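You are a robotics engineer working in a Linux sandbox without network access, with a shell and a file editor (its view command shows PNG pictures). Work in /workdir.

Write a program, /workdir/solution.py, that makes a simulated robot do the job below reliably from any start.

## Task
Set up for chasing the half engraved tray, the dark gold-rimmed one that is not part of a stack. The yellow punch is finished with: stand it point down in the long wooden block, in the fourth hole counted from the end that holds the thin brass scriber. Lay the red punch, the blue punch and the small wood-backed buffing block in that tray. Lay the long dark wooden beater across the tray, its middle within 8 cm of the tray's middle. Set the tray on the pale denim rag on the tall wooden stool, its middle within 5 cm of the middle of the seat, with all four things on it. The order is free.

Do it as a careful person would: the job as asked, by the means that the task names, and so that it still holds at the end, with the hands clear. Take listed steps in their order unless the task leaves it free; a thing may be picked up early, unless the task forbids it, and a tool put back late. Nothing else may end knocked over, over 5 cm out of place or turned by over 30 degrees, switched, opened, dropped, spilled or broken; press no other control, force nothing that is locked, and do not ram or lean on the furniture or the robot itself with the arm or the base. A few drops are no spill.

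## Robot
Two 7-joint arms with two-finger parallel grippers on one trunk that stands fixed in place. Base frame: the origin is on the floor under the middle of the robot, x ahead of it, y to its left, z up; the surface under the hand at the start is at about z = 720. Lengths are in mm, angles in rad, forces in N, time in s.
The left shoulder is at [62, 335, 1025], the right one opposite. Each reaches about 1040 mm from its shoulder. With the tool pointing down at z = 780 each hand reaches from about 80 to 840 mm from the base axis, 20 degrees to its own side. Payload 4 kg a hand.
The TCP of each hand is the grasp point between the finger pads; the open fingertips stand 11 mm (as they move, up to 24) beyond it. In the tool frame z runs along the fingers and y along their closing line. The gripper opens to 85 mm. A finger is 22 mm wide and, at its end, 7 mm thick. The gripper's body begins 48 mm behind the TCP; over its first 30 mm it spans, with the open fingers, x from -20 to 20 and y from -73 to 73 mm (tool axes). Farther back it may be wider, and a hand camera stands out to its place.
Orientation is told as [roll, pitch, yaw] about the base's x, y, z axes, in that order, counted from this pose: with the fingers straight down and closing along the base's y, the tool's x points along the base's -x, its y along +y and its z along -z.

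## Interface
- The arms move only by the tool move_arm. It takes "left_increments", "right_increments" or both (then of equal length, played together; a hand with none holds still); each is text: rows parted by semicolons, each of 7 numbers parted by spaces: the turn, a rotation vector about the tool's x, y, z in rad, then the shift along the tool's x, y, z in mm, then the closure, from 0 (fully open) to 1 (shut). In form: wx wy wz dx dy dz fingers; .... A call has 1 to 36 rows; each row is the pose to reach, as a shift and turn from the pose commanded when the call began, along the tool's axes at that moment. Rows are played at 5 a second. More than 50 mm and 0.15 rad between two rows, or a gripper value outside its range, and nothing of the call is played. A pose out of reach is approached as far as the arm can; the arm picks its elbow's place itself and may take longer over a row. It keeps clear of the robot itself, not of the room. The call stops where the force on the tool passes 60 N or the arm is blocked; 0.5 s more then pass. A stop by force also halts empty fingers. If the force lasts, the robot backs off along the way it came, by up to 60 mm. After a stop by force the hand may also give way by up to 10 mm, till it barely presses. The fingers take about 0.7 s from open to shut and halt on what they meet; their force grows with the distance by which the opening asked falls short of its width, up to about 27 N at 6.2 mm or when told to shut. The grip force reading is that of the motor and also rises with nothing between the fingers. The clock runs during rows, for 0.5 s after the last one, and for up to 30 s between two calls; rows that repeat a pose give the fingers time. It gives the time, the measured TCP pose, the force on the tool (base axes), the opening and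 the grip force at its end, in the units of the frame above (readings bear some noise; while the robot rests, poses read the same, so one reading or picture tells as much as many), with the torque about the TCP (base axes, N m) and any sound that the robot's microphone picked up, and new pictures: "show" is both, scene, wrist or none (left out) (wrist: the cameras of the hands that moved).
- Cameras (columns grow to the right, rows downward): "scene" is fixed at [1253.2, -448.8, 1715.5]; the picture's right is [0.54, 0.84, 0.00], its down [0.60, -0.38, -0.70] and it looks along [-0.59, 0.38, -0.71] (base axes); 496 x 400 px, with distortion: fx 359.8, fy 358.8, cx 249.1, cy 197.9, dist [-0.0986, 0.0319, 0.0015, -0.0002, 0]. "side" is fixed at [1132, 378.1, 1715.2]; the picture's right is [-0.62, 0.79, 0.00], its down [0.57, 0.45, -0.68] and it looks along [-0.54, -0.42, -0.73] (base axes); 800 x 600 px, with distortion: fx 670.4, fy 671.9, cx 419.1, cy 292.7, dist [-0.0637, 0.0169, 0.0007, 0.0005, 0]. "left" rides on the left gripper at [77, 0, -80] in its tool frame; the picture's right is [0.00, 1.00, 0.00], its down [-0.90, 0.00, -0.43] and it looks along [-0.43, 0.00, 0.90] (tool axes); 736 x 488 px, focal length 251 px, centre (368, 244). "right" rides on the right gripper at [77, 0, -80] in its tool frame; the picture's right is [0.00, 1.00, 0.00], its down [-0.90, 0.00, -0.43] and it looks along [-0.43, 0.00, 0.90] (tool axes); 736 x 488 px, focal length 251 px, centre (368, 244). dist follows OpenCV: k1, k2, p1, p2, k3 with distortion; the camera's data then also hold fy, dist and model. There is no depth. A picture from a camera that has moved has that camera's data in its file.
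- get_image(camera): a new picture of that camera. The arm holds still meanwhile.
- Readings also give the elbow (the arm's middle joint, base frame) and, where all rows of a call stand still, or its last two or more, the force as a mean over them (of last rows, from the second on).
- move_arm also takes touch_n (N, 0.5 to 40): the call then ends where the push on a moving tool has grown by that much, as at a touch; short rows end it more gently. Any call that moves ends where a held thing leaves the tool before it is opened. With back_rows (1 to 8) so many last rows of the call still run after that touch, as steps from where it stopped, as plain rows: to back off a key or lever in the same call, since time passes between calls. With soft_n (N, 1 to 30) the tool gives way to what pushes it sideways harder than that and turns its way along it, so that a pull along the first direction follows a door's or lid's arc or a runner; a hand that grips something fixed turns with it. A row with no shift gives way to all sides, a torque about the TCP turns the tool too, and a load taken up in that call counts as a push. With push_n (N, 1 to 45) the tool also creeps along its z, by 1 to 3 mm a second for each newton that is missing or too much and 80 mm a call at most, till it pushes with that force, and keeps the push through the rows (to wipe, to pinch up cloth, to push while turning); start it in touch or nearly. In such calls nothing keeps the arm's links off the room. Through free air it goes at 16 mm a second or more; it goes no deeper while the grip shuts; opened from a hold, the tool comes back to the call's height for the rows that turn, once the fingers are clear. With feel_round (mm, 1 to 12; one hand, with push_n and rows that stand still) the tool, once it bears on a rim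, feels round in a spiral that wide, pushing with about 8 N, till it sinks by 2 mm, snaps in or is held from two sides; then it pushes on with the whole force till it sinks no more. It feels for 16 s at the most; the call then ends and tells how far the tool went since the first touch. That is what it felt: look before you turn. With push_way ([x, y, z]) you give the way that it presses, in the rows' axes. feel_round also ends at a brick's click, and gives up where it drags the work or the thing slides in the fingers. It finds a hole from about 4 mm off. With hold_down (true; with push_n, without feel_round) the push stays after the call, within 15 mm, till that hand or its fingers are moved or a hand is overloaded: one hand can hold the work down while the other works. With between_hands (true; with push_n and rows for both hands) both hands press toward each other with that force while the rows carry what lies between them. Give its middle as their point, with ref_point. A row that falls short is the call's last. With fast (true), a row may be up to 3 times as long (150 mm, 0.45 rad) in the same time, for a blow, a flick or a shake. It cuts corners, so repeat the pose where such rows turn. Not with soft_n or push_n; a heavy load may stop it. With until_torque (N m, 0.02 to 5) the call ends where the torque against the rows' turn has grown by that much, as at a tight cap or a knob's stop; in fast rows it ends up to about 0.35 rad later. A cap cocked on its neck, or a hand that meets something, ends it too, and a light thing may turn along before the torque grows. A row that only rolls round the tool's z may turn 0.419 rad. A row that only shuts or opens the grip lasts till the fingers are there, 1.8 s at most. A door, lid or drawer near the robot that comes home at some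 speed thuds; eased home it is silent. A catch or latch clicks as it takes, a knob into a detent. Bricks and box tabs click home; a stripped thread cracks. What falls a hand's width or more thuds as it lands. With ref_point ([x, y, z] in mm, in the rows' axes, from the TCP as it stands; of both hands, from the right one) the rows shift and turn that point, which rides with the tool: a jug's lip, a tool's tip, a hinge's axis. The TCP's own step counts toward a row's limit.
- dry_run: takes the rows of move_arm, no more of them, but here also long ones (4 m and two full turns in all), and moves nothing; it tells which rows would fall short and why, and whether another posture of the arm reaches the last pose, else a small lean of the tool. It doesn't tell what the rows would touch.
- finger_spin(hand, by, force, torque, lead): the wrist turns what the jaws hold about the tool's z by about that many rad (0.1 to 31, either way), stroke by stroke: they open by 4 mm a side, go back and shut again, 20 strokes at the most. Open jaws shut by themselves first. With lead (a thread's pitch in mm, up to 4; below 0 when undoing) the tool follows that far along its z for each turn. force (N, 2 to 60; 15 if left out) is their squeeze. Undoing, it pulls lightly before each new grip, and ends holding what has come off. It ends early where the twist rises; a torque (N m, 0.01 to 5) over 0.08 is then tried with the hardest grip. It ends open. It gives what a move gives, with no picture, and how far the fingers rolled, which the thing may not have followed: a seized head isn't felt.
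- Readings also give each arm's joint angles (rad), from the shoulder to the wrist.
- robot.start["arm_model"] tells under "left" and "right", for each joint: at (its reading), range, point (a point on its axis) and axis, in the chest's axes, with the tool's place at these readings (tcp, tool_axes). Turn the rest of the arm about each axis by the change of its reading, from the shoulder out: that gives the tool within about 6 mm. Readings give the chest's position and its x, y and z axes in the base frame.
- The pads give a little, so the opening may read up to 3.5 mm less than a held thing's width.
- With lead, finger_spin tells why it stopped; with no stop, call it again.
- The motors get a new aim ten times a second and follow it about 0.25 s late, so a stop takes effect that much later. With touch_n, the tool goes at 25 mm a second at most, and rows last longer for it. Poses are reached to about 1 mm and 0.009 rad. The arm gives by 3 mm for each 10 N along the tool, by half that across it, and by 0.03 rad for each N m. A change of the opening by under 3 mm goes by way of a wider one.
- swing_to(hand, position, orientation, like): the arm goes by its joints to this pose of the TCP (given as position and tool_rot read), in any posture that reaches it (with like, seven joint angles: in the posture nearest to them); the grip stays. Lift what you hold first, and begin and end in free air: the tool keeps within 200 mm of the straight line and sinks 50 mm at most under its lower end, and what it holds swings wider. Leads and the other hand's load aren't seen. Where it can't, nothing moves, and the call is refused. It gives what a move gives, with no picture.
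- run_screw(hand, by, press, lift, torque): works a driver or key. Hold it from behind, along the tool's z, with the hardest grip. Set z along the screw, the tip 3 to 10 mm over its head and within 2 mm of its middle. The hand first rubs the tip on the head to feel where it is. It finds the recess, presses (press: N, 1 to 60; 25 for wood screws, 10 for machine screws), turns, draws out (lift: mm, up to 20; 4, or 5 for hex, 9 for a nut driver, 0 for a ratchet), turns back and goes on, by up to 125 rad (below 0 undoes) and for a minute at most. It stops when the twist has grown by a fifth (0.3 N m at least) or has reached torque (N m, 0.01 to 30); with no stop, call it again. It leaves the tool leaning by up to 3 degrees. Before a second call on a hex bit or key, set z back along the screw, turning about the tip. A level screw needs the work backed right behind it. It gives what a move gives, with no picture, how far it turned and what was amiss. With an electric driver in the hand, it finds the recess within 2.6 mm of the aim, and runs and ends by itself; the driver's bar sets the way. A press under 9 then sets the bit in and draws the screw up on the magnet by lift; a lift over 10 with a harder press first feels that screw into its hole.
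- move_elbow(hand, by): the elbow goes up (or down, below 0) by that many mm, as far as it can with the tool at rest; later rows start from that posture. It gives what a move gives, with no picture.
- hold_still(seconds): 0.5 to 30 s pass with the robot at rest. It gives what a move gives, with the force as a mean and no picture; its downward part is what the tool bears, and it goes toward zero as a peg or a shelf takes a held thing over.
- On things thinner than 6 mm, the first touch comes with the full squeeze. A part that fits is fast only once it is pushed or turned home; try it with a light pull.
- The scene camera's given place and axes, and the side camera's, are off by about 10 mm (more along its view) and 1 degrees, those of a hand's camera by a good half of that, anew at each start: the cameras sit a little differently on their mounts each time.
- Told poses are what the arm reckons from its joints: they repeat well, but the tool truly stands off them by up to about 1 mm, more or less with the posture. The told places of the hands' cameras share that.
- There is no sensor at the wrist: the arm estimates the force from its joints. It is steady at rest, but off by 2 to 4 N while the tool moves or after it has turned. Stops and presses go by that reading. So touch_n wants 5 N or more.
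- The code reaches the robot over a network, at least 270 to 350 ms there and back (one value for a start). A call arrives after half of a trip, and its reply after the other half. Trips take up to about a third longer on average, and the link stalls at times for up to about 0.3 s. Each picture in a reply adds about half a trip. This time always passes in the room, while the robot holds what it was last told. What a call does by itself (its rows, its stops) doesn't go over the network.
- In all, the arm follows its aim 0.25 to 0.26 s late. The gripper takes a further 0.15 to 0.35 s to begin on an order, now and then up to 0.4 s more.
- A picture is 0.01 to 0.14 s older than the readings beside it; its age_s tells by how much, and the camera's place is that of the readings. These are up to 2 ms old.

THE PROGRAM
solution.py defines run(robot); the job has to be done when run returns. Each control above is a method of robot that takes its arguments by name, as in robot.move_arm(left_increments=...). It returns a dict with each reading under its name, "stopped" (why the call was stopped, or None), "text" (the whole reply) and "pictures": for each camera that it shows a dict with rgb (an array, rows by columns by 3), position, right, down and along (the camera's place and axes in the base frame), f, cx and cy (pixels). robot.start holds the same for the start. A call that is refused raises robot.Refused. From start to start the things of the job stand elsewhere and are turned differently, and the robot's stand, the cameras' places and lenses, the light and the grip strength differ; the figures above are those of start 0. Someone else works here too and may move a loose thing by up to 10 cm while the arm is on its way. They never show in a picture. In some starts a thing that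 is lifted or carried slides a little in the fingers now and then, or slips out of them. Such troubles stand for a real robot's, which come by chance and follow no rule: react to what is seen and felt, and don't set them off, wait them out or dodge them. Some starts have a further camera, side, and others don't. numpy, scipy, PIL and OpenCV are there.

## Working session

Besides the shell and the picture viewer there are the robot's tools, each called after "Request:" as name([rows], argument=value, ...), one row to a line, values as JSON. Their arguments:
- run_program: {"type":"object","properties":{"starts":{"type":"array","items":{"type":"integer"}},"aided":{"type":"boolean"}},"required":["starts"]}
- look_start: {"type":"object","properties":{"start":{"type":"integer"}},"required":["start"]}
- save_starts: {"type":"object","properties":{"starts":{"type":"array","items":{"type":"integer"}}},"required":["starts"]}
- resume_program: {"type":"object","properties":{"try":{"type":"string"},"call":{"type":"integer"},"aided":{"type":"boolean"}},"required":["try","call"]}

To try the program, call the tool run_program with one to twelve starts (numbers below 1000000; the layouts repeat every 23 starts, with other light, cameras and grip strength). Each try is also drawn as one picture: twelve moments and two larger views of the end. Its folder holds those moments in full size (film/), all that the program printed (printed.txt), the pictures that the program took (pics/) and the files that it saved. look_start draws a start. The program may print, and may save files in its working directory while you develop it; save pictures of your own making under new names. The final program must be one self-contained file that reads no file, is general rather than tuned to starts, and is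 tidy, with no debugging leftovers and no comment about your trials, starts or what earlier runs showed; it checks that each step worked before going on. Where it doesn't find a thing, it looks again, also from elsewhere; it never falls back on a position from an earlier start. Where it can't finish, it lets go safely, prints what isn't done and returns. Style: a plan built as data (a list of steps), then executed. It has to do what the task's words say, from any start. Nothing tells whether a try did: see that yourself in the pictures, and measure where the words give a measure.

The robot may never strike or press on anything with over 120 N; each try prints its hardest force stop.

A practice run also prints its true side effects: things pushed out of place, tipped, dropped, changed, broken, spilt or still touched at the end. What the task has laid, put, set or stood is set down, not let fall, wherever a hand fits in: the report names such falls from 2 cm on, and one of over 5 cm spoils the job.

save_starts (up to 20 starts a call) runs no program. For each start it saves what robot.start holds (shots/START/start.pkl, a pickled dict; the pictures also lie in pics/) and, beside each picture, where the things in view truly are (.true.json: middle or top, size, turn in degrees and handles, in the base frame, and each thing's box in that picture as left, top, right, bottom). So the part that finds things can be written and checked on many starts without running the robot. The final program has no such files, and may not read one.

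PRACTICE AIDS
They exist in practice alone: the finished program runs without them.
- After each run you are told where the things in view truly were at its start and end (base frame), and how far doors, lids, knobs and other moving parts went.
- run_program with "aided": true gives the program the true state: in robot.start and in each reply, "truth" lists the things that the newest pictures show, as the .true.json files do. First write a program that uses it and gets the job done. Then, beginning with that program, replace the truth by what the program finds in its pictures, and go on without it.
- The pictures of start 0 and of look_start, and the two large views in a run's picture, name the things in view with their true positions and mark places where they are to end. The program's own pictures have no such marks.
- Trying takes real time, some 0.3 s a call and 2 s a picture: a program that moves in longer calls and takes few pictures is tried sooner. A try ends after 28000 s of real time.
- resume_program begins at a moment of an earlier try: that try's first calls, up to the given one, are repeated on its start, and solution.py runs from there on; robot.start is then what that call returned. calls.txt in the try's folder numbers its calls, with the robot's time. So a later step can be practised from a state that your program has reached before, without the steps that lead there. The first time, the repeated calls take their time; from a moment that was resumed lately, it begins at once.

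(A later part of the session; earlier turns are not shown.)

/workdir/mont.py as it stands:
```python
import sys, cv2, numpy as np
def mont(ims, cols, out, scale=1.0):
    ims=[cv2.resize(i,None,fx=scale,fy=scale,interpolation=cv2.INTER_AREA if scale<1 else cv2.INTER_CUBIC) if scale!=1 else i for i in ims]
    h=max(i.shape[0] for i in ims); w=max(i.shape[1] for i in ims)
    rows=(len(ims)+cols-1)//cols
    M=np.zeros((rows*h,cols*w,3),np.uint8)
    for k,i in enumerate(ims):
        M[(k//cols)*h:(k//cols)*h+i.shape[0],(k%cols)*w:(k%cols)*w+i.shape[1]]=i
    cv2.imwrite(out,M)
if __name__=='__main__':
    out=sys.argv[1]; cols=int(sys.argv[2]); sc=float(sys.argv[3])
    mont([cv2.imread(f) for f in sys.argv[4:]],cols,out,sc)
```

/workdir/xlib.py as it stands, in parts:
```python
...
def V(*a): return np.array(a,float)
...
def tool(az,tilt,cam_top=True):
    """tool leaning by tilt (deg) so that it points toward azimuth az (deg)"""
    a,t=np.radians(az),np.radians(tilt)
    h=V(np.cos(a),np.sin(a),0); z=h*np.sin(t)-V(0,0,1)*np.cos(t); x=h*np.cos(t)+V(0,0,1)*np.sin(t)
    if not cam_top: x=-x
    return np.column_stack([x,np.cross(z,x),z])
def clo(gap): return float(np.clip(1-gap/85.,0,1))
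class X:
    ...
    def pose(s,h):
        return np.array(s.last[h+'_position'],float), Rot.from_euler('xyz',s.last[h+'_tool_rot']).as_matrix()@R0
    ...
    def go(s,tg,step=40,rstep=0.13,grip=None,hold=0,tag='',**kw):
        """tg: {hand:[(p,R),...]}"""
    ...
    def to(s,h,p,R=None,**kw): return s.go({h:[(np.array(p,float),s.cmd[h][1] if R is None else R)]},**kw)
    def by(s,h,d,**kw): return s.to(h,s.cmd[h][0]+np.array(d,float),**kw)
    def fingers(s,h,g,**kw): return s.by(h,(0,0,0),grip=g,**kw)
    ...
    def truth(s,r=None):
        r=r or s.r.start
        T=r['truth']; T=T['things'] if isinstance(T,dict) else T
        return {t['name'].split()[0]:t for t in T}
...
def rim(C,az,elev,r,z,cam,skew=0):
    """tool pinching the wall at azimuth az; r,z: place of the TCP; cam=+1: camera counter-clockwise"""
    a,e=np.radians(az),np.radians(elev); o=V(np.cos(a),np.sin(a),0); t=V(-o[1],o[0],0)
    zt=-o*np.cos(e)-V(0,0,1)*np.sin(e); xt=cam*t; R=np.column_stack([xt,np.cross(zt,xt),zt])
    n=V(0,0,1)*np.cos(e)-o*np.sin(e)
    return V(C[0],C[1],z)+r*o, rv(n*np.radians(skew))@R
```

Request:
run_program(starts=[0,5,6,7,8,9,10,11,12,13,14,15], aided=true)

```text
start 0: the program ran to its end; ended at 28 s after 10 calls; force stops 0; side effects: none; picture: runs/009_start0/film.png
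truly, at the start (base frame, mm): yellow dot punch middle [502.0, -100.0, 737.0], turned -90.0 degrees; third hole from the left in the punch block top [530.0, 220.0, 728.0], turned -90.0 degrees; red scale punch middle [342.0, 120.0, 726.0], turned 0.0 degrees; half engraved tray middle [530.0, -100.0, 741.0], turned -90.0 degrees; blue ring punch middle [530.0, 260.0, 776.0], turned -90.0 degrees; felt buffing block middle [299.0, 220.0, 737.0], turned 85.0 degrees; wooden beater middle [564.0, -487.0, 735.0], turned 177.0 degrees; seat of the work stool top [945.0, 132.0, 1076.0], turned -90.0 degrees
truly, at the end (base frame, mm): yellow dot punch middle [502.0, -100.0, 737.0], turned -90.0 degrees; third hole from the left in the punch block top [530.0, 220.0, 728.0], turned -90.0 degrees; red scale punch middle [342.0, 120.0, 726.0], turned 0.0 degrees; half engraved tray middle [530.0, -100.0, 741.0], turned -90.0 degrees; blue ring punch middle [530.0, 260.0, 776.0], turned -90.0 degrees; felt buffing block middle [299.0, 220.0, 737.0], turned 85.0 degrees; wooden beater middle [564.0, -487.0, 735.0], turned 177.0 degrees; seat of the work stool top [945.0, 132.0, 1076.0], turned -90.0 degrees; brass scriber middle [530.0, 111.0, 786.0], turned -90.0 degrees; white line punch middle [527.0, 140.0, 776.0], turned -90.0 degrees; punch block middle [530.0, 200.0, 741.0], turned -90.0 degrees; knotted plastic bag middle [384.0, 495.0, 740.0]; lid of the wax tin middle [570.0, -700.0, 741.0], turned -90.0 degrees; green star punch middle [352.0, -620.0, 726.0], turned -90.0 degrees; tin of wax middle [570.0, -700.0, 732.0], turned -90.0 degrees
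GRIP 21.8 20.1 27.4

start 5: the program ran to its end; ended at 32 s after 10 calls; force stops 0; side effects: none; picture: runs/009_start5/film.png
truly, at the start (base frame, mm): yellow dot punch middle [452.0, -100.0, 737.0], turned -90.0 degrees; third hole from the left in the punch block top [480.0, 220.0, 728.0], turned -90.0 degrees; red scale punch middle [292.0, 120.0, 726.0], turned 0.0 degrees; half engraved tray middle [480.0, -100.0, 741.0], turned -90.0 degrees; blue ring punch middle [480.0, 260.0, 776.0], turned -90.0 degrees; felt buffing block middle [277.0, 221.0, 737.0], turned -13.0 degrees; wooden beater middle [546.0, -524.0, 735.0], turned 0.0 degrees; seat of the work stool top [895.0, 132.0, 1076.0], turned -90.0 degrees
truly, at the end (base frame, mm): yellow dot punch middle [452.0, -100.0, 737.0], turned -90.0 degrees; third hole from the left in the punch block top [480.0, 220.0, 728.0], turned -90.0 degrees; red scale punch middle [292.0, 120.0, 726.0], turned 0.0 degrees; half engraved tray middle [480.0, -100.0, 741.0], turned -90.0 degrees; blue ring punch middle [480.0, 260.0, 776.0], turned -90.0 degrees; felt buffing block middle [277.0, 221.0, 737.0], turned -13.0 degrees; wooden beater middle [546.0, -524.0, 735.0], turned 0.0 degrees; seat of the work stool top [895.0, 132.0, 1076.0], turned -90.0 degrees; brass scriber middle [480.0, 111.0, 786.0], turned -90.0 degrees; white line punch middle [477.0, 140.0, 776.0], turned -90.0 degrees; punch block middle [480.0, 200.0, 741.0], turned -90.0 degrees; lid of the wax tin middle [520.0, -700.0, 741.0], turned -90.0 degrees; tin of wax middle [520.0, -700.0, 732.0], turned -90.0 degrees; knotted plastic bag middle [334.0, 495.0, 740.0]; green star punch middle [302.0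, -620.0, 726.0], turned -90.0 degrees
GRIP 24.4 33.4 31.2

start 6: the program ran to its end; ended at 31 s after 10 calls; force stops 0; side effects: none; picture: runs/009_start6/film.png
truly, at the start (base frame, mm): yellow dot punch middle [452.0, -50.0, 737.0], turned -90.0 degrees; third hole from the left in the punch block top [480.0, 270.0, 728.0], turned -90.0 degrees; red scale punch middle [292.0, 170.0, 726.0], turned 0.0 degrees; half engraved tray middle [480.0, -50.0, 741.0], turned -90.0 degrees; blue ring punch middle [480.0, 310.0, 776.0], turned -90.0 degrees; felt buffing block middle [262.0, 279.0, 737.0], turned 87.0 degrees; wooden beater middle [762.0, -275.0, 735.0], turned 68.0 degrees; seat of the work stool top [895.0, 182.0, 1076.0], turned -90.0 degrees
truly, at the end (base frame, mm): yellow dot punch middle [452.0, -50.0, 737.0], turned -90.0 degrees; third hole from the left in the punch block top [480.0, 270.0, 728.0], turned -90.0 degrees; red scale punch middle [292.0, 170.0, 726.0], turned 0.0 degrees; half engraved tray middle [480.0, -50.0, 741.0], turned -90.0 degrees; blue ring punch middle [480.0, 310.0, 776.0], turned -90.0 degrees; felt buffing block middle [262.0, 279.0, 737.0], turned 87.0 degrees; wooden beater middle [762.0, -275.0, 735.0], turned 68.0 degrees; seat of the work stool top [895.0, 182.0, 1076.0], turned -90.0 degrees; brass scriber middle [480.0, 161.0, 786.0], turned -90.0 degrees; white line punch middle [477.0, 190.0, 776.0], turned -90.0 degrees; punch block middle [480.0, 250.0, 741.0], turned -90.0 degrees; knotted plastic bag middle [334.0, 545.0, 740.0]; cooler handle middle [1058.0, -490.0, 989.0], turned to -0.0 degrees (shut 0.0, open 126.0)
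truly, parts that move: cooler handle turns from 0 (shut) to 126 (open) degrees: -0 at the start, -0 to -0 on the way, -0 at the end
GRIP 18.5 19.4 31.0

start 7: the program ran to its end; ended at 31 s after 10 calls; force stops 0; side effects: none; picture: runs/009_start7/film.png
truly, at the start (base frame, mm): yellow dot punch middle [452.0, -50.0, 737.0], turned -90.0 degrees; third hole from the left in the punch block top [480.0, 270.0, 728.0], turned -90.0 degrees; red scale punch middle [292.0, 170.0, 726.0], turned 0.0 degrees; half engraved tray middle [480.0, -50.0, 741.0], turned -90.0 degrees; blue ring punch middle [480.0, 310.0, 776.0], turned -90.0 degrees; felt buffing block middle [318.0, 327.0, 737.0], turned 130.0 degrees; wooden beater middle [356.0, -346.0, 735.0], turned -155.0 degrees; seat of the work stool top [895.0, 182.0, 1076.0], turned -90.0 degrees
truly, at the end (base frame, mm): yellow dot punch middle [452.0, -50.0, 737.0], turned -90.0 degrees; third hole from the left in the punch block top [480.0, 270.0, 728.0], turned -90.0 degrees; red scale punch middle [292.0, 170.0, 726.0], turned 0.0 degrees; half engraved tray middle [480.0, -50.0, 741.0], turned -90.0 degrees; blue ring punch middle [480.0, 310.0, 776.0], turned -90.0 degrees; felt buffing block middle [318.0, 327.0, 737.0], turned 130.0 degrees; wooden beater middle [356.0, -346.0, 735.0], turned -155.0 degrees; seat of the work stool top [895.0, 182.0, 1076.0], turned -90.0 degrees; brass scriber middle [480.0, 161.0, 786.0], turned -90.0 degrees; white line punch middle [477.0, 190.0, 776.0], turned -90.0 degrees; punch block middle [480.0, 250.0, 741.0], turned -90.0 degrees; knotted plastic bag middle [334.0, 545.0, 740.0]; green star punch middle [302.0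, -570.0, 726.0], turned -90.0 degrees; lid of the wax tin middle [520.0, -650.0, 741.0], turned -90.0 degrees
GRIP 27.2 27.0 30.2

start 8: the program ran to its end; ended at 31 s after 10 calls; force stops 0; side effects: none; picture: runs/009_start8/film.png
truly, at the start (base frame, mm): yellow dot punch middle [452.0, -100.0, 737.0], turned -90.0 degrees; third hole from the left in the punch block top [480.0, 220.0, 728.0], turned -90.0 degrees; red scale punch middle [292.0, 120.0, 726.0], turned 0.0 degrees; half engraved tray middle [480.0, -100.0, 741.0], turned -90.0 degrees; blue ring punch middle [480.0, 260.0, 776.0], turned -90.0 degrees; felt buffing block middle [253.0, 237.0, 737.0], turned 101.0 degrees; wooden beater middle [729.0, -419.0, 735.0], turned -42.0 degrees; seat of the work stool top [895.0, 132.0, 1076.0], turned -90.0 degrees
truly, at the end (base frame, mm): yellow dot punch middle [452.0, -100.0, 737.0], turned -90.0 degrees; third hole from the left in the punch block top [480.0, 220.0, 728.0], turned -90.0 degrees; red scale punch middle [292.0, 120.0, 726.0], turned 0.0 degrees; half engraved tray middle [480.0, -100.0, 741.0], turned -90.0 degrees; blue ring punch middle [480.0, 260.0, 776.0], turned -90.0 degrees; felt buffing block middle [253.0, 237.0, 737.0], turned 101.0 degrees; wooden beater middle [729.0, -419.0, 735.0], turned -42.0 degrees; seat of the work stool top [895.0, 132.0, 1076.0], turned -90.0 degrees; brass scriber middle [480.0, 111.0, 786.0], turned -90.0 degrees; white line punch middle [477.0, 140.0, 776.0], turned -90.0 degrees; punch block middle [480.0, 200.0, 741.0], turned -90.0 degrees; knotted plastic bag middle [334.0, 495.0, 740.0]; lid of the wax tin middle [520.0, -700.0, 741.0], turned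 -90.0 degrees; tin of wax middle [520.0, -700.0, 732.0], turned -90.0 degrees; cooler handle middle [1058.0, -540.0, 989.0], turned to -0.0 degrees (shut 0.0, open 126.0)
truly, parts that move: cooler handle turns from 0 (shut) to 126 (open) degrees: -0 at the start, -0 to -0 on the way, -0 at the end
GRIP 28.6 30.6 30.2

start 9: the program ran to its end; ended at 29 s after 10 calls; force stops 0; side effects: none; picture: runs/009_start9/film.png
truly, at the start (base frame, mm): yellow dot punch middle [452.0, 0.0, 737.0], turned -90.0 degrees; third hole from the left in the punch block top [480.0, 320.0, 728.0], turned -90.0 degrees; red scale punch middle [292.0, 220.0, 726.0], turned 0.0 degrees; half engraved tray middle [480.0, 0.0, 741.0], turned -90.0 degrees; blue ring punch middle [480.0, 360.0, 776.0], turned -90.0 degrees; felt buffing block middle [273.0, 379.0, 737.0], turned 10.0 degrees; wooden beater middle [719.0, -407.0, 735.0], turned 145.0 degrees; seat of the work stool top [895.0, 232.0, 1076.0], turned -90.0 degrees
truly, at the end (base frame, mm): yellow dot punch middle [452.0, 0.0, 737.0], turned -90.0 degrees; third hole from the left in the punch block top [480.0, 320.0, 728.0], turned -90.0 degrees; red scale punch middle [292.0, 220.0, 726.0], turned 0.0 degrees; half engraved tray middle [480.0, 0.0, 741.0], turned -90.0 degrees; blue ring punch middle [480.0, 360.0, 776.0], turned -90.0 degrees; felt buffing block middle [273.0, 379.0, 737.0], turned 10.0 degrees; wooden beater middle [719.0, -407.0, 735.0], turned 145.0 degrees; seat of the work stool top [895.0, 232.0, 1076.0], turned -90.0 degrees; brass scriber middle [480.0, 211.0, 786.0], turned -90.0 degrees; white line punch middle [477.0, 240.0, 776.0], turned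 -90.0 degrees; punch block middle [480.0, 300.0, 741.0], turned -90.0 degrees; knotted plastic bag middle [334.0, 595.0, 740.0]; lid of the wax tin middle [520.0, -600.0, 741.0], turned -90.0 degrees; tin of wax middle [520.0, -600.0, 732.0], turned -90.0 degrees; cooler handle middle [1058.0, -440.0, 989.0], turned to -0.0 degrees (shut 0.0, open 126.0)
truly, parts that move: cooler handle turns from 0 (shut) to 126 (open) degrees: -0 at the start, -0 to -0 on the way, -0 at the end
GRIP 24.4 33.6 29.0

start 10: the program ran to its end; ended at 28 s after 10 calls; force stops 0; side effects: none; picture: runs/009_start10/film.png
truly, at the start (base frame, mm): yellow dot punch middle [502.0, 0.0, 737.0], turned -90.0 degrees; third hole from the left in the punch block top [530.0, 320.0, 728.0], turned -90.0 degrees; red scale punch middle [342.0, 220.0, 726.0], turned 0.0 degrees; half engraved tray middle [530.0, 0.0, 741.0], turned -90.0 degrees; blue ring punch middle [530.0, 360.0, 776.0], turned -90.0 degrees; felt buffing block middle [402.0, 323.0, 737.0], turned 155.0 degrees; wooden beater middle [436.0, -389.0, 735.0], turned 7.0 degrees; seat of the work stool top [945.0, 232.0, 1076.0], turned -90.0 degrees
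truly, at the end (base frame, mm): yellow dot punch middle [502.0, 0.0, 737.0], turned -90.0 degrees; third hole from the left in the punch block top [530.0, 320.0, 728.0], turned -90.0 degrees; red scale punch middle [342.0, 220.0, 726.0], turned 0.0 degrees; half engraved tray middle [530.0, 0.0, 741.0], turned -90.0 degrees; blue ring punch middle [530.0, 360.0, 776.0], turned -90.0 degrees; felt buffing block middle [402.0, 323.0, 737.0], turned 155.0 degrees; wooden beater middle [436.0, -389.0, 735.0], turned 7.0 degrees; seat of the work stool top [945.0, 232.0, 1076.0], turned -90.0 degrees; brass scriber middle [530.0, 211.0, 786.0], turned -90.0 degrees; white line punch middle [527.0, 240.0, 776.0], turned -90.0 degrees; punch block middle [530.0, 300.0, 741.0], turned -90.0 degrees; green star punch middle [352.0, -520.0, 726.0], turned -90.0 degrees; knotted plastic bag middle [384.0, 595.0, 740.0]; lid of the wax tin middle [570.0, -600.0, 741.0], turned -90.0 degrees; tin of wax middle [570.0, -600.0, 732.0], turned -90.0 degrees
GRIP 26.8 27.7 27.7

start 11: the program ran to its end; ended at 31 s after 10 calls; force stops 0; side effects: none; picture: runs/009_start11/film.png
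truly, at the start (base frame, mm): yellow dot punch middle [452.0, -50.0, 737.0], turned -90.0 degrees; third hole from the left in the punch block top [480.0, 270.0, 728.0], turned -90.0 degrees; red scale punch middle [292.0, 170.0, 726.0], turned 0.0 degrees; half engraved tray middle [480.0, -50.0, 741.0], turned -90.0 degrees; blue ring punch middle [480.0, 310.0, 776.0], turned -90.0 degrees; felt buffing block middle [364.0, 232.0, 737.0], turned -55.0 degrees; wooden beater middle [715.0, -360.0, 735.0], turned 15.0 degrees; seat of the work stool top [895.0, 182.0, 1076.0], turned -90.0 degrees
truly, at the end (base frame, mm): yellow dot punch middle [452.0, -50.0, 737.0], turned -90.0 degrees; third hole from the left in the punch block top [480.0, 270.0, 728.0], turned -90.0 degrees; red scale punch middle [292.0, 170.0, 726.0], turned 0.0 degrees; half engraved tray middle [480.0, -50.0, 741.0], turned -90.0 degrees; blue ring punch middle [480.0, 310.0, 776.0], turned -90.0 degrees; felt buffing block middle [364.0, 232.0, 737.0], turned -55.0 degrees; wooden beater middle [715.0, -360.0, 735.0], turned 15.0 degrees; seat of the work stool top [895.0, 182.0, 1076.0], turned -90.0 degrees; brass scriber middle [480.0, 161.0, 786.0], turned -90.0 degrees; white line punch middle [477.0, 190.0, 776.0], turned -90.0 degrees; punch block middle [480.0, 250.0, 741.0], turned -90.0 degrees; knotted plastic bag middle [334.0, 545.0, 740.0]; lid of the wax tin middle [520.0, -650.0, 741.0], turned -90.0 degrees; tin of wax middle [520.0, -650.0, 732.0], turned -90.0 degrees; cooler handle middle [1058.0, -490.0, 989.0], turned to -0.0 degrees (shut 0.0, open 126.0)
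truly, parts that move: cooler handle turns from 0 (shut) to 126 (open) degrees: -0 at the start, -0 to -0 on the way, -0 at the end
GRIP 23.3 16.5 30.2

start 12: the program ran to its end; ended at 30 s after 10 calls; force stops 0; side effects: none; picture: runs/009_start12/film.png
truly, at the start (base frame, mm): yellow dot punch middle [502.0, -100.0, 737.0], turned -90.0 degrees; third hole from the left in the punch block top [530.0, 220.0, 728.0], turned -90.0 degrees; red scale punch middle [342.0, 120.0, 726.0], turned 0.0 degrees; half engraved tray middle [530.0, -100.0, 741.0], turned -90.0 degrees; blue ring punch middle [530.0, 260.0, 776.0], turned -90.0 degrees; felt buffing block middle [346.0, 225.0, 737.0], turned -146.0 degrees; wooden beater middle [401.0, -430.0, 735.0], turned -42.0 degrees; seat of the work stool top [945.0, 132.0, 1076.0], turned -90.0 degrees
truly, at the end (base frame, mm): yellow dot punch middle [502.0, -100.0, 737.0], turned -90.0 degrees; third hole from the left in the punch block top [530.0, 220.0, 728.0], turned -90.0 degrees; red scale punch middle [342.0, 120.0, 726.0], turned 0.0 degrees; half engraved tray middle [530.0, -100.0, 741.0], turned -90.0 degrees; blue ring punch middle [530.0, 260.0, 776.0], turned -90.0 degrees; felt buffing block middle [346.0, 225.0, 737.0], turned -146.0 degrees; wooden beater middle [401.0, -430.0, 735.0], turned -42.0 degrees; seat of the work stool top [945.0, 132.0, 1076.0], turned -90.0 degrees; brass scriber middle [530.0, 111.0, 786.0], turned -90.0 degrees; white line punch middle [527.0, 140.0, 776.0], turned -90.0 degrees; punch block middle [530.0, 200.0, 741.0], turned -90.0 degrees; knotted plastic bag middle [384.0, 495.0, 740.0]; green star punch middle [352.0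, -620.0, 726.0], turned -90.0 degrees; lid of the wax tin middle [570.0, -700.0, 741.0], turned -90.0 degrees; tin of wax middle [570.0, -700.0, 732.0], turned -90.0 degrees
GRIP 36.2 33.9 29.1

start 13: the program ran to its end; ended at 29 s after 10 calls; force stops 0; side effects: none; picture: runs/009_start13/film.png
truly, at the start (base frame, mm): yellow dot punch middle [452.0, 0.0, 737.0], turned -90.0 degrees; third hole from the left in the punch block top [480.0, 320.0, 728.0], turned -90.0 degrees; red scale punch middle [292.0, 220.0, 726.0], turned 0.0 degrees; half engraved tray middle [480.0, 0.0, 741.0], turned -90.0 degrees; blue ring punch middle [480.0, 360.0, 776.0], turned -90.0 degrees; felt buffing block middle [345.0, 303.0, 737.0], turned 124.0 degrees; wooden beater middle [335.0, -343.0, 735.0], turned -154.0 degrees; seat of the work stool top [895.0, 232.0, 1076.0], turned -90.0 degrees
truly, at the end (base frame, mm): yellow dot punch middle [452.0, 0.0, 737.0], turned -90.0 degrees; third hole from the left in the punch block top [480.0, 320.0, 728.0], turned -90.0 degrees; red scale punch middle [292.0, 220.0, 726.0], turned 0.0 degrees; half engraved tray middle [480.0, 0.0, 741.0], turned -90.0 degrees; blue ring punch middle [480.0, 360.0, 776.0], turned -90.0 degrees; felt buffing block middle [345.0, 303.0, 737.0], turned 124.0 degrees; wooden beater middle [335.0, -343.0, 735.0], turned -154.0 degrees; seat of the work stool top [895.0, 232.0, 1076.0], turned -90.0 degrees; brass scriber middle [480.0, 211.0, 786.0], turned -90.0 degrees; white line punch middle [477.0, 240.0, 776.0], turned -90.0 degrees; punch block middle [480.0, 300.0, 741.0], turned -90.0 degrees; green star punch middle [302.0, -520.0, 726.0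], turned -90.0 degrees; knotted plastic bag middle [334.0, 595.0, 740.0]; lid of the wax tin middle [520.0, -600.0, 741.0], turned -90.0 degrees; tin of wax middle [520.0, -600.0, 732.0], turned -90.0 degrees
GRIP 20.8 21.3 28.6

start 14: the program ran to its end; ended at 30 s after 10 calls; force stops 0; side effects: none; picture: runs/009_start14/film.png
truly, at the start (base frame, mm): yellow dot punch middle [502.0, -100.0, 737.0], turned -90.0 degrees; third hole from the left in the punch block top [530.0, 220.0, 728.0], turned -90.0 degrees; red scale punch middle [342.0, 120.0, 726.0], turned 0.0 degrees; half engraved tray middle [530.0, -100.0, 741.0], turned -90.0 degrees; blue ring punch middle [530.0, 260.0, 776.0], turned -90.0 degrees; felt buffing block middle [347.0, 225.0, 737.0], turned -125.0 degrees; wooden beater middle [613.0, -334.0, 735.0], turned -2.0 degrees; seat of the work stool top [945.0, 132.0, 1076.0], turned -90.0 degrees
truly, at the end (base frame, mm): yellow dot punch middle [502.0, -100.0, 737.0], turned -90.0 degrees; third hole from the left in the punch block top [530.0, 220.0, 728.0], turned -90.0 degrees; red scale punch middle [342.0, 120.0, 726.0], turned 0.0 degrees; half engraved tray middle [530.0, -100.0, 741.0], turned -90.0 degrees; blue ring punch middle [530.0, 260.0, 776.0], turned -90.0 degrees; felt buffing block middle [347.0, 225.0, 737.0], turned -125.0 degrees; wooden beater middle [613.0, -334.0, 735.0], turned -2.0 degrees; seat of the work stool top [945.0, 132.0, 1076.0], turned -90.0 degrees; brass scriber middle [530.0, 111.0, 786.0], turned -90.0 degrees; white line punch middle [527.0, 140.0, 776.0], turned -90.0 degrees; punch block middle [530.0, 200.0, 741.0], turned -90.0 degrees;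 knotted plastic bag middle [384.0, 495.0, 740.0]; green star punch middle [352.0, -620.0, 726.0], turned -90.0 degrees; lid of the wax tin middle [570.0, -700.0, 741.0], turned -90.0 degrees; tin of wax middle [570.0, -700.0, 732.0], turned -90.0 degrees
GRIP 16.6 12.3 29.4

start 15: the program ran to its end; ended at 29 s after 10 calls; force stops 0; side effects: none; picture: runs/009_start15/film.png
truly, at the start (base frame, mm): yellow dot punch middle [452.0, -50.0, 737.0], turned -90.0 degrees; third hole from the left in the punch block top [480.0, 270.0, 728.0], turned -90.0 degrees; red scale punch middle [292.0, 170.0, 726.0], turned 0.0 degrees; half engraved tray middle [480.0, -50.0, 741.0], turned -90.0 degrees; blue ring punch middle [480.0, 310.0, 776.0], turned -90.0 degrees; felt buffing block middle [279.0, 312.0, 737.0], turned -121.0 degrees; wooden beater middle [698.0, -462.0, 735.0], turned -67.0 degrees; seat of the work stool top [895.0, 182.0, 1076.0], turned -90.0 degrees
truly, at the end (base frame, mm): yellow dot punch middle [452.0, -50.0, 737.0], turned -90.0 degrees; third hole from the left in the punch block top [480.0, 270.0, 728.0], turned -90.0 degrees; red scale punch middle [292.0, 170.0, 726.0], turned 0.0 degrees; half engraved tray middle [480.0, -50.0, 741.0], turned -90.0 degrees; blue ring punch middle [480.0, 310.0, 776.0], turned -90.0 degrees; felt buffing block middle [279.0, 312.0, 737.0], turned -121.0 degrees; wooden beater middle [698.0, -462.0, 735.0], turned -67.0 degrees; seat of the work stool top [895.0, 182.0, 1076.0], turned -90.0 degrees; brass scriber middle [480.0, 161.0, 786.0], turned -90.0 degrees; white line punch middle [477.0, 190.0, 776.0], turned -90.0 degrees; punch block middle [480.0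, 250.0, 741.0], turned -90.0 degrees; knotted plastic bag middle [334.0, 545.0, 740.0]; lid of the wax tin middle [520.0, -650.0, 741.0], turned -90.0 degrees; tin of wax middle [520.0, -650.0, 732.0], turned -90.0 degrees; cooler handle middle [1058.0, -490.0, 989.0], turned to -0.0 degrees (shut 0.0, open 126.0); green star punch middle [302.0, -570.0, 726.0], turned -90.0 degrees
truly, parts that move: cooler handle turns from 0 (shut) to 126 (open) degrees: -0 at the start, -0 to -0 on the way, -0 at the end
GRIP 28.3 28.1 28.7
```

```bash
cd /workdir; cat > e8.py <<'E'
def tt(r,x):
    T=r['truth']; T=T['things'] if isinstance(T,dict) else T
    l=x.last
    print('t=%.0f gap=%.1f gf=%.1f'%(l['clock'],l['left_finger_gap'],l['left_finger_force']),l['left_wrist_force'],l['left_torque'],[(t['name'][:4],t.get('centre'),t.get('tilt')) for t in T if t['name'].split()[0] in ('half',)],np.array(l['left_joint angles']),x.pose('left')[0]-x.cmd['left'][0],l['stopped'])
def run(robot):
    x=X(robot); T=x.truth(); x.rep=lambda *a:None
    C=V(*T['half']['centre']); S=V(*T['seat']['top'])+V(-13,-10,0)
    AZ=111
    x.go({'left':[(V(400,330,1050),tool(10,0,False))],'right':[(V(350,-450,1100),tool(-90,0,False))]},show='wrist')
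    T.update(x.truth(x.last)); C=V(*T['half']['centre'])
    p,R=rim(C,AZ,37,152,753,1); pre=p-R[:,2]*45
    x.go({'left':[(pre+V(30,0,130),R)]},grip=clo(22)); x.to('left',pre); x.to('left',p,step=10); x.fingers('left',1.0,hold=8,show='wrist'); tt(x.last,x)
    x.by('left',(0,0,30),step=5,show='wrist');  tt(x.last,x)
    x.by('left',(25,-25,60),step=15,show='wrist'); tt(x.last,x)
    x.by('left',(0,0,320),step=20,show='wrist'); tt(x.last,x)
    p,R=rim(S,150,37,152,753+356+50,1)
    x.to('left',p,R,step=20,rstep=0.06,show='wrist'); tt(x.last,x)
    x.by('left',(0,0,-30),step=8); x.by('left',(0,0,-25),step=2.5,touch_n=8,show='wrist'); tt(x.last,x)
    x.fingers('left',clo(22),hold=2); x.by('left',-R[:,2]*55,step=10,show='wrist'); tt(x.last,x)
    x.to('left',S+V(-220,0,230),tool(-5,58),grip=0,show='wrist')
E
cat xlib.py e8.py > solution.py
```

```text
(no output)
```

Request:
run_program(starts=[14,6,13], aided=true)

```text
start 14: the program ran to its end; ended at 42 s after 14 calls; force stops 0; side effects: none; picture: runs/010_start14/film.png
truly, at the start (base frame, mm): yellow dot punch middle [502.0, -100.0, 737.0], turned -90.0 degrees; third hole from the left in the punch block top [530.0, 220.0, 728.0], turned -90.0 degrees; red scale punch middle [342.0, 120.0, 726.0], turned 0.0 degrees; half engraved tray middle [530.0, -100.0, 741.0], turned -90.0 degrees; blue ring punch middle [530.0, 260.0, 776.0], turned -90.0 degrees; felt buffing block middle [347.0, 225.0, 737.0], turned -125.0 degrees; wooden beater middle [613.0, -334.0, 735.0], turned -2.0 degrees; seat of the work stool top [945.0, 132.0, 1076.0], turned -90.0 degrees
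truly, at the end (base frame, mm): yellow dot punch middle [909.0, 102.0, 1093.0], turned -52.0 degrees; third hole from the left in the punch block top [530.0, 220.0, 728.0], turned -90.0 degrees; red scale punch middle [342.0, 120.0, 726.0], turned 0.0 degrees; half engraved tray middle [931.0, 119.0, 1096.0], turned -53.0 degrees; blue ring punch middle [530.0, 260.0, 776.0], turned -90.0 degrees; felt buffing block middle [347.0, 225.0, 737.0], turned -125.0 degrees; wooden beater middle [613.0, -334.0, 735.0], turned -2.0 degrees; seat of the work stool top [945.0, 132.0, 1076.0], turned -90.0 degrees; denim rag middle [916.0, 61.0, 1074.0], its own corners [[744.0, 103.0, 1075.0], [883.0, -94.0, 1067.0], [1074.0, 36.0, 1074.0], [972.0, 240.0, 1075.0]], 100% lying open; work stool middle [932.0, 122.0, 897.0], turned -62.0 degrees; green star punch middle [352.0, -620.0, 726.0], turned -90.0 degrees
t=14 gap=3.5 gf=16.5 [1.4, -0.8, -0.4] [0.09, 0.01, 0.23] [('half', [529.0, -101.0, 742.0], 1)] [-0.4   1.24 -0.8   2.19  0.35 -0.42  2.6 ] [ 0.07 -0.2  -0.2 ] None
t=16 gap=5.9 gf=19.1 [1.4, -3.0, -6.6] [0.44, -0.01, -0.09] [('half', [527.0, -101.0, 763.0], 4)] [-0.42  1.17 -0.84  2.21  0.35 -0.38  2.56] [ 0.57 -0.    0.3 ] None
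t=18 gap=5.9 gf=19.3 [0.7, -3.0, -5.2] [0.7, 0.09, -0.07] [('half', [551.0, -126.0, 822.0], 4)] [-0.39  1.03 -0.94  2.13  0.29 -0.23  2.45] [-0.33 -0.1   0.  ] None
t=22 gap=7.3 gf=19.4 [-0.1, -2.9, -7.2] [0.58, -0.1, 0.08] [('half', [550.0, -125.0, 1136.0], 6)] [-0.75  0.52 -1.48  1.7  -0.05  0.61  2.31] [ 0.07  0.7  -0.4 ] None
t=27 gap=7.7 gf=20.1 [-0.5, -0.8, -5.5] [0.34, 0.25, 0.04] [('half', [928.0, 119.0, 1127.0], 7)] [-0.37  0.65 -0.79  1.14  0.17  0.62  1.91] [-0.26  0.2  -1.  ] None
t=33 gap=3.5 gf=16.2 [0.4, 0.1, 2.7] [0.25, 0.58, 0.11] [('half', [931.0, 119.0, 1098.0], 2)] [-0.4   0.69 -0.79  1.28  0.18  0.45  1.93] [0.24 0.   2.9 ] None
t=38 gap=22.0 gf=0.1 [1.5, 0.5, 0.2] [0.18, 0.15, -0.32] [('half', [931.0, 119.0, 1096.0], 0)] [-0.52  0.59 -0.87  1.36  0.14  0.5   1.95] [-0.52  0.24 -0.3 ] None

start 6: the program ran to its end; ended at 41 s after 14 calls; force stops 0; side effects: none; picture: runs/010_start6/film.png
truly, at the start (base frame, mm): yellow dot punch middle [452.0, -50.0, 737.0], turned -90.0 degrees; third hole from the left in the punch block top [480.0, 270.0, 728.0], turned -90.0 degrees; red scale punch middle [292.0, 170.0, 726.0], turned 0.0 degrees; half engraved tray middle [480.0, -50.0, 741.0], turned -90.0 degrees; blue ring punch middle [480.0, 310.0, 776.0], turned -90.0 degrees; felt buffing block middle [262.0, 279.0, 737.0], turned 87.0 degrees; wooden beater middle [762.0, -275.0, 735.0], turned 68.0 degrees; seat of the work stool top [895.0, 182.0, 1076.0], turned -90.0 degrees
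truly, at the end (base frame, mm): yellow dot punch middle [859.0, 152.0, 1093.0], turned -52.0 degrees; third hole from the left in the punch block top [480.0, 270.0, 728.0], turned -90.0 degrees; red scale punch middle [292.0, 170.0, 726.0], turned 0.0 degrees; half engraved tray middle [880.0, 169.0, 1096.0], turned -52.0 degrees; blue ring punch middle [480.0, 310.0, 776.0], turned -90.0 degrees; felt buffing block middle [262.0, 279.0, 737.0], turned 87.0 degrees; wooden beater middle [762.0, -275.0, 735.0], turned 68.0 degrees; seat of the work stool top [895.0, 182.0, 1076.0], turned -90.0 degrees; denim rag middle [866.0, 111.0, 1074.0], its own corners [[694.0, 153.0, 1075.0], [833.0, -44.0, 1067.0], [1024.0, 86.0, 1074.0], [922.0, 290.0, 1075.0]], 100% lying open; work stool middle [882.0, 172.0, 897.0], turned -62.0 degrees; green star punch middle [302.0, -570.0, 726.0], turned -90.0 degrees; lid of the wax tin middle [520.0, -650.0, 741.0], turned -90.0 degrees
t=14 gap=3.5 gf=20.2 [0.6, -0.2, 2.6] [0.35, 0.38, 0.64] [('half', [479.0, -50.0, 742.0], 1)] [-0.53  1.25 -0.74  2.36  0.45 -0.51  2.64] [0.37 0.7  0.1 ] None
t=16 gap=4.0 gf=21.2 [-2.0, -0.9, -3.5] [0.79, 0.23, 0.33] [('half', [474.0, -52.0, 771.0], 2)] [-0.56  1.17 -0.8   2.38  0.45 -0.46  2.6 ] [-0.53  0.9  -0.1 ] None
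t=18 gap=4.0 gf=20.8 [0.7, -0.7, -3.9] [0.77, 0.41, 0.05] [('half', [500.0, -77.0, 831.0], 2)] [-0.53  0.99 -0.92  2.31  0.44 -0.31  2.38] [-0.33  0.5   0.  ] None
t=23 gap=4.0 gf=20.8 [-0.7, -1.7, -3.4] [0.85, 0.28, 0.28] [('half', [500.0, -77.0, 1150.0], 2)] [-1.07  0.57 -1.78  1.84  0.03  0.64  2.24] [ 0.07  0.2  -0.3 ] None
t=28 gap=4.0 gf=21.3 [-0.9, -1.7, -2.1] [0.76, 0.91, 0.5] [('half', [880.0, 167.0, 1144.0], 1)] [-0.65  0.61 -1.    1.33  0.2   0.58  1.95] [ 0.04  0.   -0.4 ] None
t=32 gap=3.5 gf=20.7 [0.3, -0.5, 3.2] [-0.12, 0.24, 0.32] [('half', [881.0, 169.0, 1098.0], 2)] [-0.67  0.65 -1.    1.47  0.24  0.41  1.94] [-0.26  0.6   2.8 ] None
t=37 gap=22.0 gf=0.0 [-0.7, -0.7, -0.8] [0.04, -0.12, 0.07] [('half', [880.0, 169.0, 1096.0], 0)] [-0.82  0.58 -1.11  1.51  0.2   0.48  1.98] [ 0.18 -0.16  0.3 ] None

start 13: the program ran to its end; ended at 42 s after 14 calls; force stops 0; side effects: none; picture: runs/010_start13/film.png
truly, at the start (base frame, mm): yellow dot punch middle [452.0, 0.0, 737.0], turned -90.0 degrees; third hole from the left in the punch block top [480.0, 320.0, 728.0], turned -90.0 degrees; red scale punch middle [292.0, 220.0, 726.0], turned 0.0 degrees; half engraved tray middle [480.0, 0.0, 741.0], turned -90.0 degrees; blue ring punch middle [480.0, 360.0, 776.0], turned -90.0 degrees; felt buffing block middle [345.0, 303.0, 737.0], turned 124.0 degrees; wooden beater middle [335.0, -343.0, 735.0], turned -154.0 degrees; seat of the work stool top [895.0, 232.0, 1076.0], turned -90.0 degrees
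truly, at the end (base frame, mm): yellow dot punch middle [858.0, 202.0, 1093.0], turned -52.0 degrees; third hole from the left in the punch block top [480.0, 320.0, 728.0], turned -90.0 degrees; red scale punch middle [292.0, 220.0, 726.0], turned 0.0 degrees; half engraved tray middle [880.0, 218.0, 1096.0], turned -52.0 degrees; blue ring punch middle [480.0, 360.0, 776.0], turned -90.0 degrees; felt buffing block middle [345.0, 303.0, 737.0], turned 124.0 degrees; wooden beater middle [335.0, -343.0, 735.0], turned -154.0 degrees; seat of the work stool top [895.0, 232.0, 1076.0], turned -90.0 degrees; denim rag middle [866.0, 161.0, 1074.0], its own corners [[694.0, 203.0, 1075.0], [833.0, 6.0, 1068.0], [1024.0, 136.0, 1074.0], [922.0, 340.0, 1075.0]], 100% lying open; green star punch middle [302.0, -520.0, 726.0], turned -90.0 degrees; work stool middle [882.0, 222.0, 897.0], turned -62.0 degrees; lid of the wax tin middle [520.0, -600.0, 741.0], turned -90.0 degrees; tin of wax middle [520.0, -600.0, 732.0], turned -90.0 degrees
t=14 gap=3.7 gf=22.0 [2.6, 1.4, 3.2] [0.37, 0.63, 0.07] [('half', [479.0, -1.0, 743.0], 1)] [-0.72  1.26 -0.77  2.35  0.56 -0.36  2.65] [ 0.17 -0.3  -0.3 ] None
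t=16 gap=3.7 gf=22.1 [0.6, 0.6, -3.4] [0.86, 0.36, -0.3] [('half', [474.0, -1.0, 770.0], 3)] [-0.75  1.19 -0.83  2.38  0.55 -0.31  2.61] [-0.63  0.9  -0.1 ] None
t=18 gap=3.7 gf=22.1 [1.1, 0.5, -2.9] [0.93, 0.38, -0.18] [('half', [500.0, -26.0, 832.0], 3)] [-0.74  1.05 -1.    2.32  0.49 -0.19  2.46] [-0.03  0.5   0.6 ] None
t=22 gap=3.7 gf=23.2 [1.9, 1.1, -3.3] [0.85, 0.51, -0.36] [('half', [499.0, -27.0, 1151.0], 3)] [-1.19  0.67 -1.86  1.85  0.11  0.72  2.25] [-0.63 -0.3  -0.6 ] None
t=27 gap=3.7 gf=22.5 [1.6, -0.1, -2.3] [0.76, 1.08, -0.11] [('half', [879.0, 217.0, 1148.0], 3)] [-0.78  0.67 -1.13  1.31  0.27  0.63  1.97] [-0.26  0.3   0.3 ] None
t=32 gap=3.7 gf=21.8 [0.0, 1.2, 0.9] [-0.07, 0.61, -0.28] [('half', [880.0, 218.0, 1099.0], 2)] [-0.8   0.72 -1.11  1.44  0.3   0.48  1.98] [-0.16  0.2   2.  ] None
t=38 gap=22.1 gf=0.0 [0.8, 0.2, 0.7] [0.01, 0.22, -0.18] [('half', [880.0, 218.0, 1096.0], 0)] [-0.94  0.66 -1.22  1.47  0.26  0.56  2.02] [-0.52 -0.36  0.7 ] None
```

```bash
cd /workdir; ls runs; ls runs/009_start5/pics
```

```text
003_start0
004_start0
005_start0
006_start1
007_start1
008_start0
008_start2
008_start3
008_start4
009_start0
009_start10
009_start11
009_start12
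009_start13
009_start14
009_start15
009_start5
009_start6
009_start7
009_start8
009_start9
010_start13
010_start14
010_start6
000_left.json
000_left.png
000_right.json
000_right.png
000_scene.json
000_scene.png
000_side.json
000_side.png
001_left.json
001_left.png
001_right.json
001_right.png
002_left.json
002_left.png
004_left.json
004_left.png
005_left.json
005_left.png
008_left.json
008_left.png
010_left.json
010_left.png
011_left.json
011_left.png
013_right.json
013_right.png
014_left.json
014_left.png
014_right.json
014_right.png
```

```bash
cd /workdir; d=runs/009_start5/pics; python mont.py v/m.png 3 0.8 $d/001_left.png $d/002_left.png $d/004_left.png $d/005_left.png $d/008_left.png $d/010_left.png $d/011_left.png $d/013_right.png $d/014_left.png; cat $d/005_left.json; ls runs/009_start0/pics | tr '\n' ' '; ls runs/009_start5
```

```text
{"position": [673.3, 133.6, 1396.7], "right": [-0.0844, -0.9964, -0.0019], "down": [-0.84, 0.0721, -0.5378], "along": [0.5361, -0.0438, -0.843], "f": 251.1, "cx": 368.0, "cy": 244.0, "age_s": 0.037}000_left.json 000_left.png 000_right.json 000_right.png 000_scene.json 000_scene.png 000_side.json 000_side.png 001_left.json 001_left.png 001_right.json 001_right.png 002_left.json 002_left.png 004_left.json 004_left.png 005_left.json 005_left.png 008_left.json 008_left.png 009_left.json 009_left.png 011_left.json 011_left.png 012_right.json 012_right.png 014_left.json 014_left.png 014_right.json 014_right.png calls.txt
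film
film.png
pics
printed.txt
solution.py
```

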